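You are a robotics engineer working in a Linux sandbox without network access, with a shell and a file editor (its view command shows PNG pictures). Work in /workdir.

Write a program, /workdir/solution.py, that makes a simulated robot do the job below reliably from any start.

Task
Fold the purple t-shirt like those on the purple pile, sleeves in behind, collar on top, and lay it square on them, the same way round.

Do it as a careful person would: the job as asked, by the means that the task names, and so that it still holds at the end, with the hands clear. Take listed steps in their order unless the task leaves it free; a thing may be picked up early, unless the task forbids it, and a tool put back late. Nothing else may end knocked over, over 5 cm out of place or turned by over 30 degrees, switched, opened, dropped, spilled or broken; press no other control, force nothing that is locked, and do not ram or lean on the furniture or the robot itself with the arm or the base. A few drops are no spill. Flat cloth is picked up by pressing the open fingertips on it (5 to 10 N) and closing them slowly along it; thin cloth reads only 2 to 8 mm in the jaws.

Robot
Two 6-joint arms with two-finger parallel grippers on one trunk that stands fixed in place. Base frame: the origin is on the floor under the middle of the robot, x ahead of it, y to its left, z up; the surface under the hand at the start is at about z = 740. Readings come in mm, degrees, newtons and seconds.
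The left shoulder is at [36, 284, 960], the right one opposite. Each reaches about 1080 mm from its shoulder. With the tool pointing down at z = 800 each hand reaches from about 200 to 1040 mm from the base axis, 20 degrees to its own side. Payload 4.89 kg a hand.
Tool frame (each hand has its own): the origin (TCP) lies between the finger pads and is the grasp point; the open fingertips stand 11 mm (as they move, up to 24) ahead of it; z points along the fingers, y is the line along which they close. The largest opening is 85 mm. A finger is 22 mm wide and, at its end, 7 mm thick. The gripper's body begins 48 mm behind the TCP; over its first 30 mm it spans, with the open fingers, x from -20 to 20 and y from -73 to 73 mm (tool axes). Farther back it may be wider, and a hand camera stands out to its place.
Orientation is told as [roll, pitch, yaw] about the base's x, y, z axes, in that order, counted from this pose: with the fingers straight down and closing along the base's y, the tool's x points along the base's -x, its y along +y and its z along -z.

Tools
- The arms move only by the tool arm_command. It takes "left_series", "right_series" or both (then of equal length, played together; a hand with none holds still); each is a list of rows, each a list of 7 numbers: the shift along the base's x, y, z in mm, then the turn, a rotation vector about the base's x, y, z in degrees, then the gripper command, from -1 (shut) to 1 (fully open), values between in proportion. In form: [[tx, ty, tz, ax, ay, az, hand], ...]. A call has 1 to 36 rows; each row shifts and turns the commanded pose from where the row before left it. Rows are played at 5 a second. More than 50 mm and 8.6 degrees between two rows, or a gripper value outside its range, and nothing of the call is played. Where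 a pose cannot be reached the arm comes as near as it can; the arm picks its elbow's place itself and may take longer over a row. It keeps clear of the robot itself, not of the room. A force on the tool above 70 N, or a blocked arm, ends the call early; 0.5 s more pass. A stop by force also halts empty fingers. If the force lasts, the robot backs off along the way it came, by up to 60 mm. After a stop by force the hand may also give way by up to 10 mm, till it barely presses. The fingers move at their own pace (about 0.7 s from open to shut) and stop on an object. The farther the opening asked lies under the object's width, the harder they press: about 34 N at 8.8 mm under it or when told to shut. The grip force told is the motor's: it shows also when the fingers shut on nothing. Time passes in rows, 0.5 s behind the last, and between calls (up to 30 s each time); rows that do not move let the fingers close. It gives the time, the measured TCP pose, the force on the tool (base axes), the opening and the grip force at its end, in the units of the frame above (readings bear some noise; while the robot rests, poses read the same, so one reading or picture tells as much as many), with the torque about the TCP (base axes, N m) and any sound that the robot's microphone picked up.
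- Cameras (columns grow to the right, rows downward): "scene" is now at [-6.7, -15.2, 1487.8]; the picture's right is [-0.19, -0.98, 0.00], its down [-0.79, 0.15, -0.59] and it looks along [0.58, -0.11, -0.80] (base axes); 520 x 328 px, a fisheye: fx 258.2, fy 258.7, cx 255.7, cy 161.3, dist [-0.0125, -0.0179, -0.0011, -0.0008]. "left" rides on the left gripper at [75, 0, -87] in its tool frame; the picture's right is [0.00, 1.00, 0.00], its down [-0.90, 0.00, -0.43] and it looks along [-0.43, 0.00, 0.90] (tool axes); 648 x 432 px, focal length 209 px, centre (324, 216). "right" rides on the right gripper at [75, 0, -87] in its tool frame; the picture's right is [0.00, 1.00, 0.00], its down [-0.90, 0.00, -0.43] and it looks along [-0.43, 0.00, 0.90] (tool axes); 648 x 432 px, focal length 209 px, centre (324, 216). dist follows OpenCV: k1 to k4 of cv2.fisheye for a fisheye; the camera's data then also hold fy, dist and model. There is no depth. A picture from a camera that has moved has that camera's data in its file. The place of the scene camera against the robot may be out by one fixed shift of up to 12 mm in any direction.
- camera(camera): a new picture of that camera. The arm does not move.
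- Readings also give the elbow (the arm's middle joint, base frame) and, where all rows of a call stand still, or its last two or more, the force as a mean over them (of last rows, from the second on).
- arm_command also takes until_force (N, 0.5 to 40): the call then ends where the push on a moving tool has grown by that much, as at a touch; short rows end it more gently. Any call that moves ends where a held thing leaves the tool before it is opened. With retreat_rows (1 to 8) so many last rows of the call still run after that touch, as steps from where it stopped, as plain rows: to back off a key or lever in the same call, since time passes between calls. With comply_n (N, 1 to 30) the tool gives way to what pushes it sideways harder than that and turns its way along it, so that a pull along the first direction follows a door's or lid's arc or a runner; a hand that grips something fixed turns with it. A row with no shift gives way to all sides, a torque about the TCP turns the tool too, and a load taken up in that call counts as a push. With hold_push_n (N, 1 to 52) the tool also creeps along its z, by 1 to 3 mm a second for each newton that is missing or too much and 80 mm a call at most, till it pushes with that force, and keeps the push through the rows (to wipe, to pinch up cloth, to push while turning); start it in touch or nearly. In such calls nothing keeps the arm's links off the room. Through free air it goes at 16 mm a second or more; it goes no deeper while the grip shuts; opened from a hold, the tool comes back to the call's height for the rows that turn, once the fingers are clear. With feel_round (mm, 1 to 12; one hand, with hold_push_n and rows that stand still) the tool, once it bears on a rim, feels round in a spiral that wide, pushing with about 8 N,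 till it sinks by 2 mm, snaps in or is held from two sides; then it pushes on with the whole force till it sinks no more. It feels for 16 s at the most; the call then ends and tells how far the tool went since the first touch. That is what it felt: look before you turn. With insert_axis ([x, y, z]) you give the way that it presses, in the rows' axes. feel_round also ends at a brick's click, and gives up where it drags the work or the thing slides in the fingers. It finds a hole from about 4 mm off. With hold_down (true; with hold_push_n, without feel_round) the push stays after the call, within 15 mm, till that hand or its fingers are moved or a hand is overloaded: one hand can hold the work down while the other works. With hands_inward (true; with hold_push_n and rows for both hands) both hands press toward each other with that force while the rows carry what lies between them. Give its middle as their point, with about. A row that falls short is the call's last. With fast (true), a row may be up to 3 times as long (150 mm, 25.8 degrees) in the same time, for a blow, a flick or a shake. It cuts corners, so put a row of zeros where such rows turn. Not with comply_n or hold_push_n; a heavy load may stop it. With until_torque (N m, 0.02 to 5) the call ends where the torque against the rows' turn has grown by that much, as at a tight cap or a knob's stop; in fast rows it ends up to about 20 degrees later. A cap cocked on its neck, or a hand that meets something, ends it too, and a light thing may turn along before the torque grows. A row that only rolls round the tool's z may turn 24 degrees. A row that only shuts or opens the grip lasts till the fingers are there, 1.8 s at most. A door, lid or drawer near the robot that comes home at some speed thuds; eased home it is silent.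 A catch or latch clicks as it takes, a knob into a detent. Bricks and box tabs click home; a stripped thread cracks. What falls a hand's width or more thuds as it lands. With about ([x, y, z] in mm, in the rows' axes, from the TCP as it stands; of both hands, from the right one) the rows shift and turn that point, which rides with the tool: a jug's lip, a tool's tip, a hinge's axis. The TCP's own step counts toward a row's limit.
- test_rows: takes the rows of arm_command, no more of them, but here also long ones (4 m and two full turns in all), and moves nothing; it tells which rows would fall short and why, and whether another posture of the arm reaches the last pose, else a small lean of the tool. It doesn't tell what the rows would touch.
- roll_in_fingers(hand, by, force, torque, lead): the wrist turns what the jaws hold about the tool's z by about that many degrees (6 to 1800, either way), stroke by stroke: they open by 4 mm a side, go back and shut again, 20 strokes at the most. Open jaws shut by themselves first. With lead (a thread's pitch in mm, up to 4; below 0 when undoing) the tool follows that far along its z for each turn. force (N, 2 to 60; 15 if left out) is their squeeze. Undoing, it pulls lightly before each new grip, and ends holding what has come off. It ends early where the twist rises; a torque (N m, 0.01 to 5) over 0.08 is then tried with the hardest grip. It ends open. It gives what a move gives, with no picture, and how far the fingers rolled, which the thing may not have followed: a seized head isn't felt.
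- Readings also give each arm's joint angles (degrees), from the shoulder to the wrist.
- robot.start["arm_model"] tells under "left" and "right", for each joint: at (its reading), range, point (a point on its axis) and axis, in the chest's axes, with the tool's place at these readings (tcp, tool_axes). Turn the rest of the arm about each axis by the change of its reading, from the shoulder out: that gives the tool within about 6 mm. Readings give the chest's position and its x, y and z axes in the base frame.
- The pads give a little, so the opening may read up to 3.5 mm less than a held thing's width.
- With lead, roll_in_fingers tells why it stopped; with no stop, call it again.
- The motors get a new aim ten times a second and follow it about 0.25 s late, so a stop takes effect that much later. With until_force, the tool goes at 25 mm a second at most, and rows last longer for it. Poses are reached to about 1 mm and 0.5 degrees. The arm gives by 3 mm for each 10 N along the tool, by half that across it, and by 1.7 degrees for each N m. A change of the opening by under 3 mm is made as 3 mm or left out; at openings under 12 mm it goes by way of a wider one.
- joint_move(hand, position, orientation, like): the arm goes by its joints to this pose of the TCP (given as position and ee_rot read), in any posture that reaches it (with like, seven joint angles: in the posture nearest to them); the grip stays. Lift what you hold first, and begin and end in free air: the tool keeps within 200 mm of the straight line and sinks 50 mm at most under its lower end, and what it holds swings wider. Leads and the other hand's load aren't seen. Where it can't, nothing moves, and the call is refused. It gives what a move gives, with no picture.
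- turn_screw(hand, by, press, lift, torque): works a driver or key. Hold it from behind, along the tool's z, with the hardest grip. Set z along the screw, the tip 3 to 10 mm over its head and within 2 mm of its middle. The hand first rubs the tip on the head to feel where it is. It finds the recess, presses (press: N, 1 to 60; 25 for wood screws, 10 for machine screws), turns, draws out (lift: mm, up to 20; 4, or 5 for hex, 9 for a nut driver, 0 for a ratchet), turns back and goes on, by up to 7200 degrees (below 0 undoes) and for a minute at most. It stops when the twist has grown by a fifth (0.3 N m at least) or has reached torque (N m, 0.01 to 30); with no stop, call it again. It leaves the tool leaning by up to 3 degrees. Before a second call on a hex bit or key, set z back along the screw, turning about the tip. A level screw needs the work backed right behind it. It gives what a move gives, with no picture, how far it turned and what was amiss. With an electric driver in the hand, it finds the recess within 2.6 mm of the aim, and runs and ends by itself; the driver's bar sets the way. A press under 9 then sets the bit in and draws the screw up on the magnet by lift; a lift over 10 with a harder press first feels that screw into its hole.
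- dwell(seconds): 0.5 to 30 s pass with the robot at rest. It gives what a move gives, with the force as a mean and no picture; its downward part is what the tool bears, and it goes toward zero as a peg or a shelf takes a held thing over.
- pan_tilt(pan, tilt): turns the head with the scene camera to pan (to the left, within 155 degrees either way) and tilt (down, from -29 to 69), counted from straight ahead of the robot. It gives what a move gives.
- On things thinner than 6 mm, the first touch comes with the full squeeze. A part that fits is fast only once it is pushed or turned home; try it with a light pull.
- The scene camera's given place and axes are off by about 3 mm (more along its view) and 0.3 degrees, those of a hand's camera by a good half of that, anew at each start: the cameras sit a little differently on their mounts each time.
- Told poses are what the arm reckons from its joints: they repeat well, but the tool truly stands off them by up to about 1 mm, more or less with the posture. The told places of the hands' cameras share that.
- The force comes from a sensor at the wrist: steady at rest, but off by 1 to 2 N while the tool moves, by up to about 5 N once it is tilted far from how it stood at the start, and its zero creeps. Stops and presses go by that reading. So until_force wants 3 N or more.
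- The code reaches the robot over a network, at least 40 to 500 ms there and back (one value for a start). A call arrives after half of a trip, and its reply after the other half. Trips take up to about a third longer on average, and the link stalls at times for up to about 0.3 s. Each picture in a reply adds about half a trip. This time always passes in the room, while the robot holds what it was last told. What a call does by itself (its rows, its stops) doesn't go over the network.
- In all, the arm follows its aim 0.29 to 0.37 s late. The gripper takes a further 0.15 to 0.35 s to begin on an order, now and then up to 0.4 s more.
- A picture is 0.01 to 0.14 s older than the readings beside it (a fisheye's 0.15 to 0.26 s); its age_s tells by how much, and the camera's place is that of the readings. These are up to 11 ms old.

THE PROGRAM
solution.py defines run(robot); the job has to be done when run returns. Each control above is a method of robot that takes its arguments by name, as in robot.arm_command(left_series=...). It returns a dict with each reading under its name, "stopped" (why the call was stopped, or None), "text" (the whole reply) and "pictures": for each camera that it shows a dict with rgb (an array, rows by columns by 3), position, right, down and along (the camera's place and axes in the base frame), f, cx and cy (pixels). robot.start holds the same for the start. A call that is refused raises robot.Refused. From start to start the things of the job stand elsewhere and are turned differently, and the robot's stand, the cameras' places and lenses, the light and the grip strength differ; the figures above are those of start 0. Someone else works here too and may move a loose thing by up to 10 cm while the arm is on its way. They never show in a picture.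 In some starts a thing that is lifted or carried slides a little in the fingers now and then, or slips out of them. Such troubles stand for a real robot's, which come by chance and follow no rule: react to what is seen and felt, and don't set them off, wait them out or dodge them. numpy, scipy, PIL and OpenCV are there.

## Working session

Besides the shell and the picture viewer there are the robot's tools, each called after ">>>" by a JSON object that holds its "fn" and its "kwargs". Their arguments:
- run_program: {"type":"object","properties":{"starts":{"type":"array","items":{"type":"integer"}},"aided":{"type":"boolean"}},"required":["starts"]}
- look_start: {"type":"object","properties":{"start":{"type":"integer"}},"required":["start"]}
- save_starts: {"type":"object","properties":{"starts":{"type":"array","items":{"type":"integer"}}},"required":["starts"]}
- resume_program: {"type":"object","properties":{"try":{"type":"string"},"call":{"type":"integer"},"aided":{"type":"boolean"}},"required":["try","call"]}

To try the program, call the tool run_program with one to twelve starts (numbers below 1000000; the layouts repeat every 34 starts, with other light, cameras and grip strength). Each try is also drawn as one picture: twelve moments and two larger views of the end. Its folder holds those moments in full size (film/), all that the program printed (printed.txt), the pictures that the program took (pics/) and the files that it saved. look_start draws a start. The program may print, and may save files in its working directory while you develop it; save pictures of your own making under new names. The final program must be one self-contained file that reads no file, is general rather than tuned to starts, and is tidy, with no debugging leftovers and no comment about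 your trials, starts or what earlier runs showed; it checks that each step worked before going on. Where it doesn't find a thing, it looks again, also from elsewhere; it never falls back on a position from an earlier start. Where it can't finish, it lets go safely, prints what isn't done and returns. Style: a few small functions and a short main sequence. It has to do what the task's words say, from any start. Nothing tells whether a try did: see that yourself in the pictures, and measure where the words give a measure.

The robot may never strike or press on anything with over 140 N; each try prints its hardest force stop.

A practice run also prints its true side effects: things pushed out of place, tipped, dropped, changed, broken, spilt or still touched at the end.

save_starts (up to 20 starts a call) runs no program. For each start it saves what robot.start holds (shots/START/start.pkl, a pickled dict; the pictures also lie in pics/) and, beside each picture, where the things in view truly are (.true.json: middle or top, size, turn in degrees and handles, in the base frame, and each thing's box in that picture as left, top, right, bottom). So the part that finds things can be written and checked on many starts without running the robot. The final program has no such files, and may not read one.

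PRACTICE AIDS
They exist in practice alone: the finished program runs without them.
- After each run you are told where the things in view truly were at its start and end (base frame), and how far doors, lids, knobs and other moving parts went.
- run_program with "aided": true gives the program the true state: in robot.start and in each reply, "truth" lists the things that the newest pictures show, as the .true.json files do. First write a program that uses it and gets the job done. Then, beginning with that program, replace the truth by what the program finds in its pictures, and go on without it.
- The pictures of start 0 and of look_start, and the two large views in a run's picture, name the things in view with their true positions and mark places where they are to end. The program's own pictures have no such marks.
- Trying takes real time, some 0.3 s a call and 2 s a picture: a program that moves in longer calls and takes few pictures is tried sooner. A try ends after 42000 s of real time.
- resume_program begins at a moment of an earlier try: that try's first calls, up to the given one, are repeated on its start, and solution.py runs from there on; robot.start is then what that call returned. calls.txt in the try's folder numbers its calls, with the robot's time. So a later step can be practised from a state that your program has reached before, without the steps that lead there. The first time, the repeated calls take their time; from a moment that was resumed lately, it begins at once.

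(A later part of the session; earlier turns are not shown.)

View /tmp/m.png

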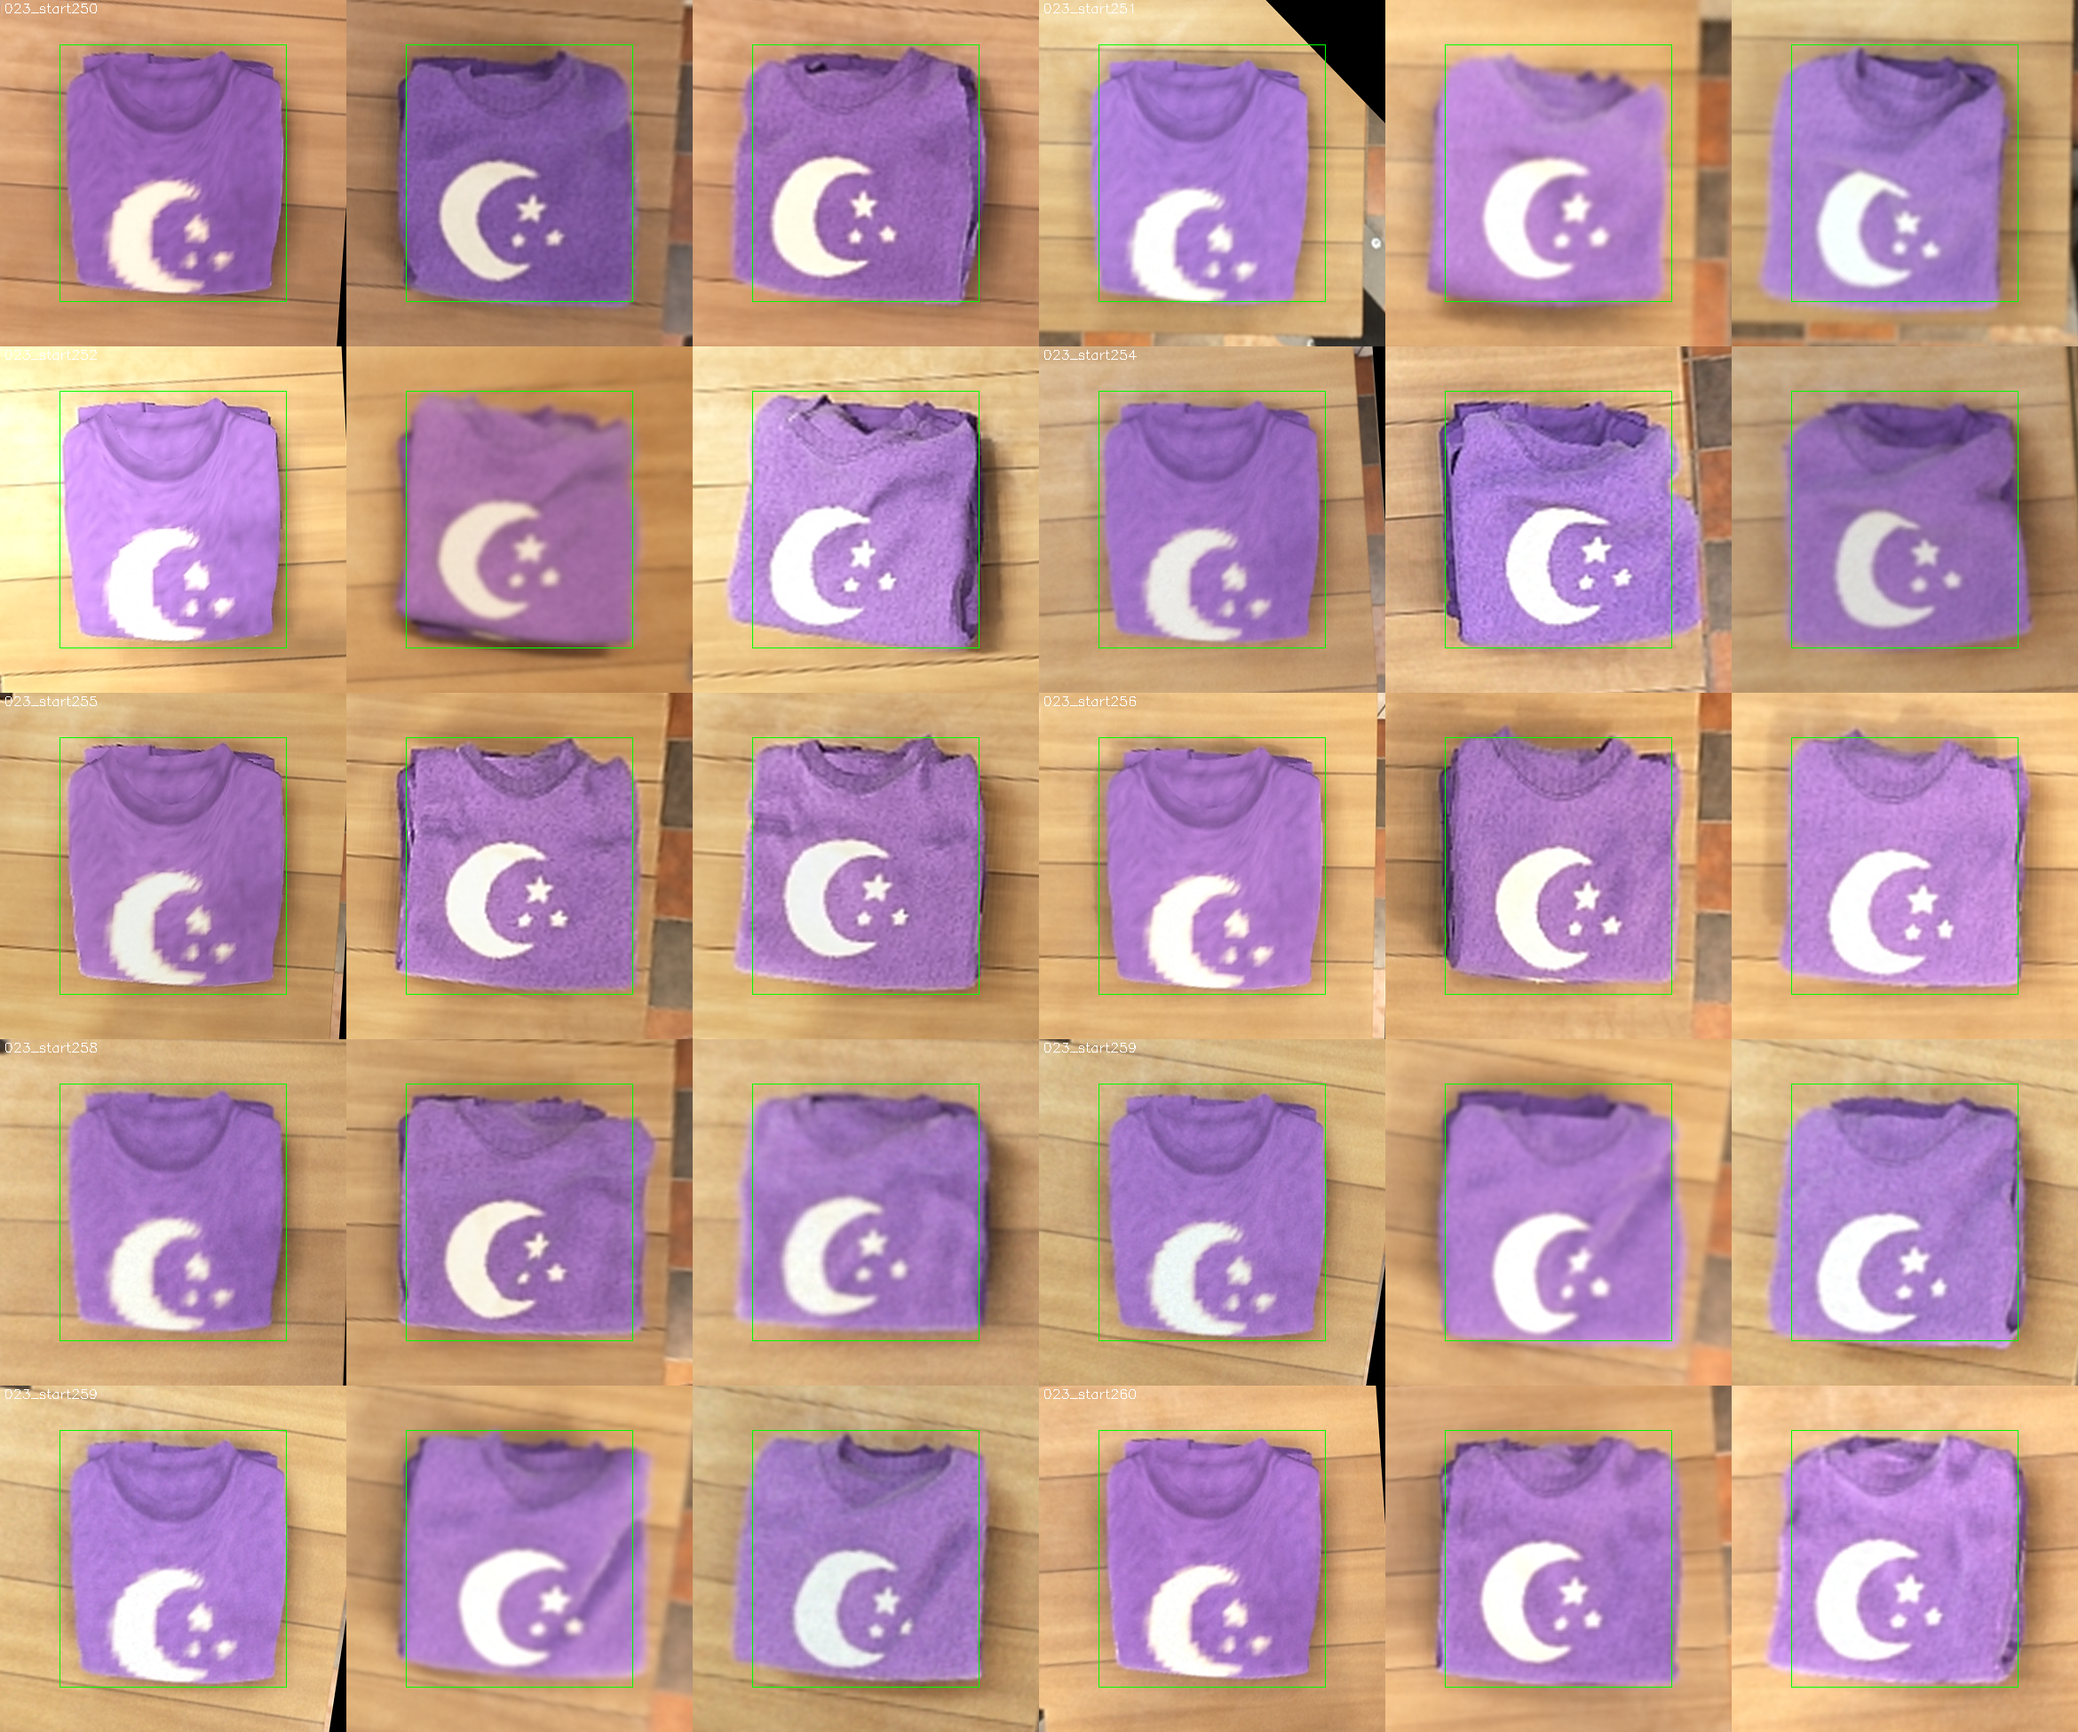

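```bash
cd /workdir; ls; wc -l src/*
```

```text
dev
keep
mock
pics
runs
shots
solution.py
src
start0
   87 src/a_head.py
  137 src/b_see.py
  175 src/c_shirt.py
  191 src/d_arms.py
  164 src/e_plan.py
  164 src/f_steps.py
  138 src/g_spread.py
  270 src/h_fold.py
   74 src/i_main.py
 1400 total
```

```bash
cd /workdir; cat src/a_head.py src/b_see.py src/c_shirt.py
```

```text
"""Spread out the crumpled t-shirt, fold it like those on the pile and lay it on them."""
import itertools
from collections import namedtuple

import cv2
import numpy as np
from scipy import ndimage
from scipy.optimize import least_squares
from scipy.spatial import cKDTree
from scipy.spatial.transform import Rotation

HANDS = ("left", "right")
TABLE_Z = 740.0
PILE_HEIGHT = 41.0
FOLDED_SIZE = (215.0, 200.0)
FOLDED_PRINT = (-62.0, 20.0)
PACKET_SIZE = (230.0, 207.0)
PILE_SIZE = (244.0, 215.0)


class Trouble(Exception):
    """A step has failed; the shirt has to be put down and looked at again."""


class Missed(Trouble):
    """A pinch has caught nothing, and the shirt lies as it did."""


class GiveUp(Exception):
    """The job cannot be finished."""


# ---------------------------------------------------------------- plane geometry

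def unit(v):
    return np.asarray(v, float) / (np.linalg.norm(v, axis=-1, keepdims=True) + 1e-9)


def along(degrees):
    return np.array([np.cos(np.radians(degrees)), np.sin(np.radians(degrees))])


def bearing(v):
    return np.degrees(np.arctan2(v[1], v[0]))


def across(v):
    return np.asarray(v)[..., ::-1] * (-1, 1)


def wrap(degrees, period=360.0):
    return (degrees + period / 2) % period - period / 2


class Box(namedtuple("Box", "centre heading length width", defaults=(0, 0))):
    """A rectangle in the plane. Its own coordinates run along the heading and to the left of it."""

    def axes(self):
        return np.array([along(self.heading), along(self.heading + 90)])

    def place(self, own):
        return self.centre + np.asarray(own, float) @ self.axes()

    def own(self, points):
        return (np.asarray(points, float)[..., :2] - self.centre) @ self.axes().T

    def outside(self, points):
        """Signed distance of points from the outline, negative within."""
        over = np.abs(self.own(points)) - (self.length / 2, self.width / 2)
        return np.linalg.norm(np.maximum(over, 0), axis=-1) + np.minimum(over.max(-1), 0)

    def corners(self):
        return self.place(np.array([[1, 1], [1, -1], [-1, -1], [-1, 1]]) * (self.length / 2, self.width / 2))


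def box_round(points):
    """The smallest rectangle round the points, headed along its longer side."""
    centre, (a, b), angle = cv2.minAreaRect(np.asarray(points, np.float32))
    return Box(np.array(centre), angle + (0 if a >= b else 90), max(a, b), min(a, b))


def snug(box, outline):
    """The rectangle near the box whose sides follow the outline best, whatever sticks out here and there."""
    numbers = least_squares(lambda p: Box(p[:2], *p[2:]).outside(outline), [*box.centre, *box[1:]],
                            loss="cauchy", f_scale=5).x
    return Box(numbers[:2], *numbers[2:])


# ---------------------------------------------------------------- pictures

def project(picture, points):
    """Pixels of base-frame points; those out of view land far outside the picture."""
    axes = np.array([picture["right"], picture["down"], picture["along"]], np.float32)
    x, y, z = np.moveaxis((points - np.asarray(picture["position"], np.float32)) @ axes.T, -1, 0)
    if picture.get("model") == "fisheye":
        radius = np.hypot(x, y) + 1e-6
        angle = np.arctan2(radius, z)
        scale = angle * np.polyval([*picture["dist"][::-1], 1.0], angle ** 2) / radius
        scale = np.where(angle < 1.0, scale, 1e4)
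    else:
        scale = np.where(z > 1, 1 / np.maximum(z, 1), 1e4)
    u = picture["cx"] + picture["f"] * x * scale
    v = picture["cy"] + picture.get("fy", picture["f"]) * y * scale
    return np.stack([u - 0.5, v - 0.5], -1).astype(np.float32)


def colours(rgb):
    """Redness, yellowness and brightness as logarithms; the first two hardly change with the light."""
    red, green, blue = np.moveaxis(np.log(rgb.astype(np.float32) + 6), -1, 0)
    return red - green, green - blue, green


def is_purple(rgb):
    redness, yellowness, _ = colours(rgb)
    return (yellowness < -0.13) & (redness > 0.03) & (rgb[..., 2] > 22)


def is_pale(rgb, cloth, most_yellow=0.2):
    """Where the picture is nearly white, judged against the cloth in the same light."""
    redness, yellowness, brightness = colours(rgb)
    usual = np.median(brightness[cloth])
    return ((redness < np.median(redness[cloth]) - 0.15) & (yellowness < most_yellow)
            & (brightness > min(usual + 0.4, (usual + np.log(261)) / 2)))


def disc(radius):
    size = 2 * max(1, round(radius)) + 1
    return cv2.getStructuringElement(cv2.MORPH_ELLIPSE, (size, size))


def morph(mask, operation, radius):
    return cv2.morphologyEx(mask.astype(np.uint8), operation, disc(radius)) > 0


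def blobs(mask, least):
    """The connected parts of a mask that have at least so many pixels, the largest first."""
    count, labels, stats, _ = cv2.connectedComponentsWithStats(mask.astype(np.uint8))
    order = sorted(range(1, count), key=lambda i: -stats[i, cv2.CC_STAT_AREA])
    return [labels == i for i in order if stats[i, cv2.CC_STAT_AREA] >= least]


class Grid:
    """A level patch of the base frame as an image: columns run along x, rows along y."""

    def __init__(self, centre, half_size, step):
        self.step = step
        self.origin = np.asarray(centre, float) - half_size
        ticks = np.arange(0, 2 * half_size, step, dtype=np.float32)
        self.points = np.stack(np.meshgrid(ticks, ticks), -1) + self.origin.astype(np.float32)

    def view(self, picture, height):
        """The picture as it falls on the patch at that height; what is out of view is black."""
        level = np.full(self.points.shape[:2] + (1,), height, np.float32)
        pixels = project(picture, np.concatenate([self.points, level], -1))
        return cv2.remap(np.ascontiguousarray(picture["rgb"]), pixels, None, cv2.INTER_LINEAR)

    def pixels(self, points):
        return (np.asarray(points) - self.origin) / self.step

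    def outline(self, mask):
        contours, _ = cv2.findContours(mask.astype(np.uint8), cv2.RETR_EXTERNAL, cv2.CHAIN_APPROX_NONE)
        return max(contours, key=len)[:, 0] * self.step + self.origin

    def area(self, mask):
        return mask.sum() * self.step ** 2


def cloth_masks(rgb, step):
    """All the purple cloth in a top view, and the pale print on it."""
    purple = morph(is_purple(rgb), cv2.MORPH_OPEN, 1)
    if not purple.any():
        return purple, purple
    pale = morph(is_pale(rgb, purple) & ~purple & morph(purple, cv2.MORPH_CLOSE, 36 / step), cv2.MORPH_OPEN, 1)
    return morph(purple | pale, cv2.MORPH_CLOSE, 1), pale


def find_table(pictures):
    """The table top: the rectangle round all that has the colour of the wood beside the shirts."""
    grid = Grid((900, 100), 1300, 6.0)
    top = np.zeros(grid.points.shape[:2], bool)
    for picture in pictures:
        rgb = cv2.GaussianBlur(grid.view(picture, TABLE_Z), (0, 0), 0.8)
        cloth = morph(is_purple(rgb), cv2.MORPH_OPEN, 3) & (np.linalg.norm(grid.points, axis=-1) < 1200)
        beside = morph(cloth, cv2.MORPH_DILATE, 12) & ~morph(cloth, cv2.MORPH_DILATE, 4) & (rgb[..., 0] > 30)
        if beside.sum() < 200:
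            continue
        redness, yellowness, _ = colours(rgb)
        red, yellow = np.median(redness[beside]), np.median(yellowness[beside])
        wood = (np.abs(redness - red) < 0.09) & (np.abs(yellowness - yellow) < 0.3 * yellow)
        wood = morph(wood, cv2.MORPH_OPEN, 4)
        top |= sum((part for part in blobs(wood, 300) if (part & beside).any()), cloth)
    parts = blobs(morph(top, cv2.MORPH_CLOSE, 4), 3000)
    if not parts:
        return None
    rough = box_round(grid.outline(morph(parts[0], cv2.MORPH_OPEN, 8)))
    ends = []
    for own in rough.own(grid.points[parts[0]]).T:
        counts, edges = np.histogram(own, np.arange(own.min(), own.max() + 12, 12))
        full = np.flatnonzero(counts > 0.45 * np.percentile(counts, 70))
        ends.append((edges[full[0]], edges[full[-1] + 1]))
    return Box(rough.place(np.mean(ends, 1)), rough.heading, *np.ptp(ends, axis=1))


def find_pile(picture, near, radius):
    """The top shirt of the pile, headed towards its collar: a purple rectangle with the print at one end."""
    grid = Grid(near, radius + 200, 3.0 if radius < 300 else 5.0)
    cloth, pale = cloth_masks(grid.view(picture, TABLE_Z + PILE_HEIGHT), grid.step)
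    found = []
    for mark in blobs(morph(pale, cv2.MORPH_CLOSE, 20 / grid.step), 2500 / grid.step ** 2):
        middle = grid.points[mark & pale].mean(0)
        close = np.linalg.norm(grid.points - middle, axis=-1) < 260
        for heading in range(0, 360, 5):
            box = Box(Box(middle, heading).place(np.negative(FOLDED_PRINT)), heading, *FOLDED_SIZE)
            gaps = box.outside(grid.points[close])
            score = cloth[close][gaps < 0].mean() - cloth[close][(gaps > 10) & (gaps < 40)].mean()
            if score > 0.6 and np.linalg.norm(box.centre - near) < radius:
                found.append((score, box, mark))
    if not found:
        return None
    _, box, mark = max(found, key=lambda entry: entry[0])
    outline = grid.outline(max(blobs(cloth, 1), key=lambda part: (part & mark).sum()))
    box = snug(box, outline[np.abs(box.outside(outline)) < 45])
    return box if np.abs(np.subtract(box[2:], FOLDED_SIZE)).max() < 50 else None



# ---------------------------------------------------------------- the shirt's shape

# The flat shirt, from the middle of its hem: along towards the collar, and to the side.
HEM_CORNER, ARMPIT, CUFF, SLEEVE_TIP, SLEEVE_TOP = (0, 166), (272, 167), (263, 208), (356, 260), (403, 197)
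SHOULDER, NECK_SIDE, COLLAR_TIP, NAPE = (439, 135), (463, 72), (474, 54), (460, 0)
HALF_PATTERN = np.array([(0, 0), HEM_CORNER, ARMPIT, CUFF, SLEEVE_TIP, SLEEVE_TOP, SHOULDER, NECK_SIDE, COLLAR_TIP, NAPE], float)
# The print is a crescent: a disc less another, each given by its middle and its radius.
MOON, MOON_RADIUS, BITE, BITE_RADIUS = np.array([300.0, 0.0]), 56.0, np.array([300.0, -26.0]), 45.0
SPACING = 6.0

# A pinch: where, along which line, how far open, and by how many degrees the outer finger is held lower.
Grip = namedtuple("Grip", "spot inward opening dip", defaults=(40.0, 0.0))


def resample(polygon):
    """Evenly spaced points round a polygon, anticlockwise, and the outward normals there."""
    if cv2.contourArea(np.float32(polygon), True) < 0:
        polygon = polygon[::-1]
    closed = np.vstack([polygon, polygon[:1]])
    walked = np.append(0, np.cumsum(np.linalg.norm(np.diff(closed, axis=0), axis=1)))
    points = np.stack([np.interp(np.arange(0, walked[-1], SPACING), walked, c) for c in closed.T], -1)
    return points, across(unit(np.roll(points, 2, 0) - np.roll(points, -2, 0)))


PATTERN, PATTERN_NORMALS = resample(np.vstack([HALF_PATTERN, HALF_PATTERN[-2:0:-1] * (1, -1)]))


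def stretch(start, end, side=1):
    """The part of the pattern's edge within a rectangle of its own coordinates."""
    corners = np.multiply([start, end], (1, side))
    return ((PATTERN >= corners.min(0)) & (PATTERN <= corners.max(0))).all(1)


WHOLE, NECK = stretch((-5, -300), (500, 300)), stretch((430, -130), (500, 130))


def scoop(point, inward, opening, dip=0.0):
    """A pinch with one finger just off the edge, which takes all the layers there."""
    return Grip(point + (opening / 2 - 4) * inward, inward, opening, dip)


def bite(opening):
    """How far from the edge the jaws hold the cloth after such a pinch."""
    return 0.75 * opening - 9


def chest_frame(grid, pale):
    """Where the flat shirt would lie, judged by its print alone; None if too little of that shows."""
    parts = blobs(pale, 2000 / grid.step ** 2)
    if not parts:
        return None
    edge = resample(grid.outline(parts[0]))[0]

    def frame_at(x, y, heading):
        return Box(Box(np.array([x, y]), heading).place(-MOON), heading)

    def errors(numbers):
        own = frame_at(*numbers).own(edge)
        return np.maximum(np.linalg.norm(own - MOON, axis=1) - MOON_RADIUS, BITE_RADIUS - np.linalg.norm(own - BITE, axis=1)) + 1

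    best = min((least_squares(errors, [*(edge.mean(0) - 20 * along(heading + 90)), heading], loss="cauchy", f_scale=3, max_nfev=25)
                for heading in range(0, 360, 45)), key=lambda result: result.cost)
    return frame_at(*best.x) if SPACING * np.sum(np.abs(best.fun) < 4) > 200 else None


class Sight:
    """The loose shirt as seen from above."""

    def __init__(self, grid, mask, pale, creased):
        self.points, self.creased = grid.points[mask], creased[mask]
        self.area, self.print_area = grid.area(mask), grid.area(pale & mask)
        self.centre = self.points.mean(0)
        self.chest = chest_frame(grid, pale & mask)
        self.outline, self.normals = resample(ndimage.gaussian_filter1d(grid.outline(mask), 1.5, axis=0, mode="wrap"))
        self.tree = cKDTree(np.hstack([self.outline, 18 * self.normals]))

    def matches(self, frame):
        """For each point of the pattern laid at the frame: how well the outline follows it, and which point does."""
        gap, nearest = self.tree.query(np.hstack([frame.place(PATTERN), 18 * PATTERN_NORMALS @ frame.axes()]))
        return np.exp(-(gap / 11) ** 2), nearest

    def settle(self, frame, part=WHOLE, stiffness=0.5):
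        """Nudges that part of the pattern on to the outline that it nearly follows; stiffness holds back its turn."""
        pivot = PATTERN[part].mean(0)
        for softness in (0.12, 0.12, 0.25, 0.25, 0.5, 0.5, 1, 1):
            quality, nearest = self.matches(frame)
            placed, normals = frame.place(PATTERN), self.normals[nearest]
            levers = np.column_stack([normals, (across(placed - frame.place(pivot)) * normals).sum(1) / 300])
            weighted = levers.T * part * quality ** softness
            errors = ((self.outline[nearest] - placed) * normals).sum(1)
            change = np.linalg.solve(weighted @ levers + np.diag([0.5, 0.5, stiffness]), weighted @ errors)
            heading = frame.heading + np.degrees(change[2] / 300)
            frame = Box(Box(frame.place(pivot) + change[:2], heading).place(-pivot), heading)
        return frame

    def support(self, frame):
        """The length of outline that the pattern explains, less a share for the cloth that lies outside it."""
        quality, _ = self.matches(frame)
        polygon = np.float32(PATTERN[::2])
        stray = np.mean([cv2.pointPolygonTest(polygon, p, True) < -12 for p in frame.own(self.points[::97]).tolist()])
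        return SPACING * quality.sum() - stray * self.area / 50

    def fit(self):
        """Where the flat pattern lies, judged by the print and by as much of the outline as shows."""
        if self.chest:
            turned = (Box(Box(self.chest.place(MOON), self.chest.heading + turn).place(-MOON), self.chest.heading + turn) for turn in (0, -7, 7))
            return max(map(self.settle, turned), key=self.support)
        guesses = []
        for heading in range(0, 360, 5):
            axes = Box(0, heading).axes()
            seen, known = np.nonzero(self.normals @ (PATTERN_NORMALS @ axes).T > 0.96)
            offsets = self.outline[seen] - PATTERN[known] @ axes - self.centre
            votes, *edges = np.histogram2d(*offsets.T, bins=100, range=[(-600, 600)] * 2)
            votes = cv2.GaussianBlur(votes, (0, 0), 0.7)
            row, column = np.unravel_index(votes.argmax(), votes.shape)
            guesses.append((votes.max(), Box(self.centre + (edges[0][row] + 6, edges[1][column] + 6), heading)))
        guesses.sort(key=lambda guess: -guess[0])
        return max((self.settle(frame) for _, frame in guesses[:24]), key=self.support)

    def follows(self, frame, part):
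        """The share of that part of the pattern's edge that shows in the outline."""
        return np.mean(self.matches(frame)[0][part] > 0.25)

    def creases(self, box):
        """The share of the cloth within the box that shows creases or edges."""
        return np.append(self.creased[box.outside(self.points) < 0], True).mean()

    def nearest(self, point):
        return self.outline[np.linalg.norm(self.outline - point, axis=1).argmin()]

    def grip(self, point, opening=40.0):
        """The pinch across the edge at a point of the outline."""
        return scoop(point, unit(self.points[np.linalg.norm(self.points - point, axis=1) < 45].mean(0) - point), opening)

    def edge(self, frame, direction, offset):
        """How far the cloth reaches from the frame's origin in a direction of its own, that far to the left of it."""
        own = Box(frame.centre, frame.heading + direction).own(self.points)
        return own[np.abs(own[:, 1] - offset) < 6, 0].max(initial=-1000)

    def box(self, heading, length, width):
        """The rectangle of a folded shirt that should have about this heading and size."""
        return snug(Box(self.centre, heading, length, width), self.outline)


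def crease_mask(rgb, plain):
    """Where the plain cloth in a top view is clearly lighter or darker than close by."""
    brightness = np.log(rgb.astype(np.float32).mean(-1) + 6)
    inner = morph(plain, cv2.MORPH_ERODE, 3).astype(np.float32)
    fine, coarse = (cv2.GaussianBlur(brightness * inner, (0, 0), blur) / (cv2.GaussianBlur(inner, (0, 0), blur) + 1e-6) for blur in (1.2, 4))
    return (np.abs(fine - coarse) > 0.035) & (inner > 0)


def sight_of(pictures, bench, centre, thickness, on_pile=False, below_middle=22):
    """Joins hand-camera pictures into one view of the loose shirt; None if it is in none of them."""
    grid = Grid(centre, 560, 2.5)
    level = np.dstack([grid.points, np.full(grid.points.shape[:2], TABLE_Z + thickness, np.float32)])
    nearest = np.full(level.shape[:2], np.inf)
    cloth, pale, creased = np.zeros((3,) + nearest.shape, bool)
    for picture in pictures:
        column, row = np.moveaxis(project(picture, level), -1, 0)
        clear = (np.abs(column - picture["cx"]) < picture["cx"] - 2) & (row > 1) & (row < picture["cy"] + below_middle)
        eye = np.asarray(picture["position"])
        over_pile = eye[:2] + (grid.points - eye[:2]) * (1 - PILE_HEIGHT / (eye[2] - TABLE_Z))
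        clear &= on_pile | (np.minimum(bench.pile.outside(over_pile), bench.pile.outside(grid.points)) > 28)
        distance = np.where(clear, np.linalg.norm(grid.points - eye[:2], axis=-1), np.inf)
        better = distance < nearest
        rgb = grid.view(picture, TABLE_Z + thickness)
        masks = cloth_masks(rgb, grid.step)
        for merged, mask in zip((cloth, pale, creased), (*masks, crease_mask(rgb, is_purple(rgb) & masks[0] & ~masks[1]))):
            merged[better] = mask[better]
        nearest = np.minimum(nearest, distance)
    parts = blobs(cloth & (bench.table.outside(grid.points) < 25), 8000 / grid.step ** 2)
    return Sight(grid, ndimage.binary_fill_holes(parts[0]), pale, creased) if parts else None
```

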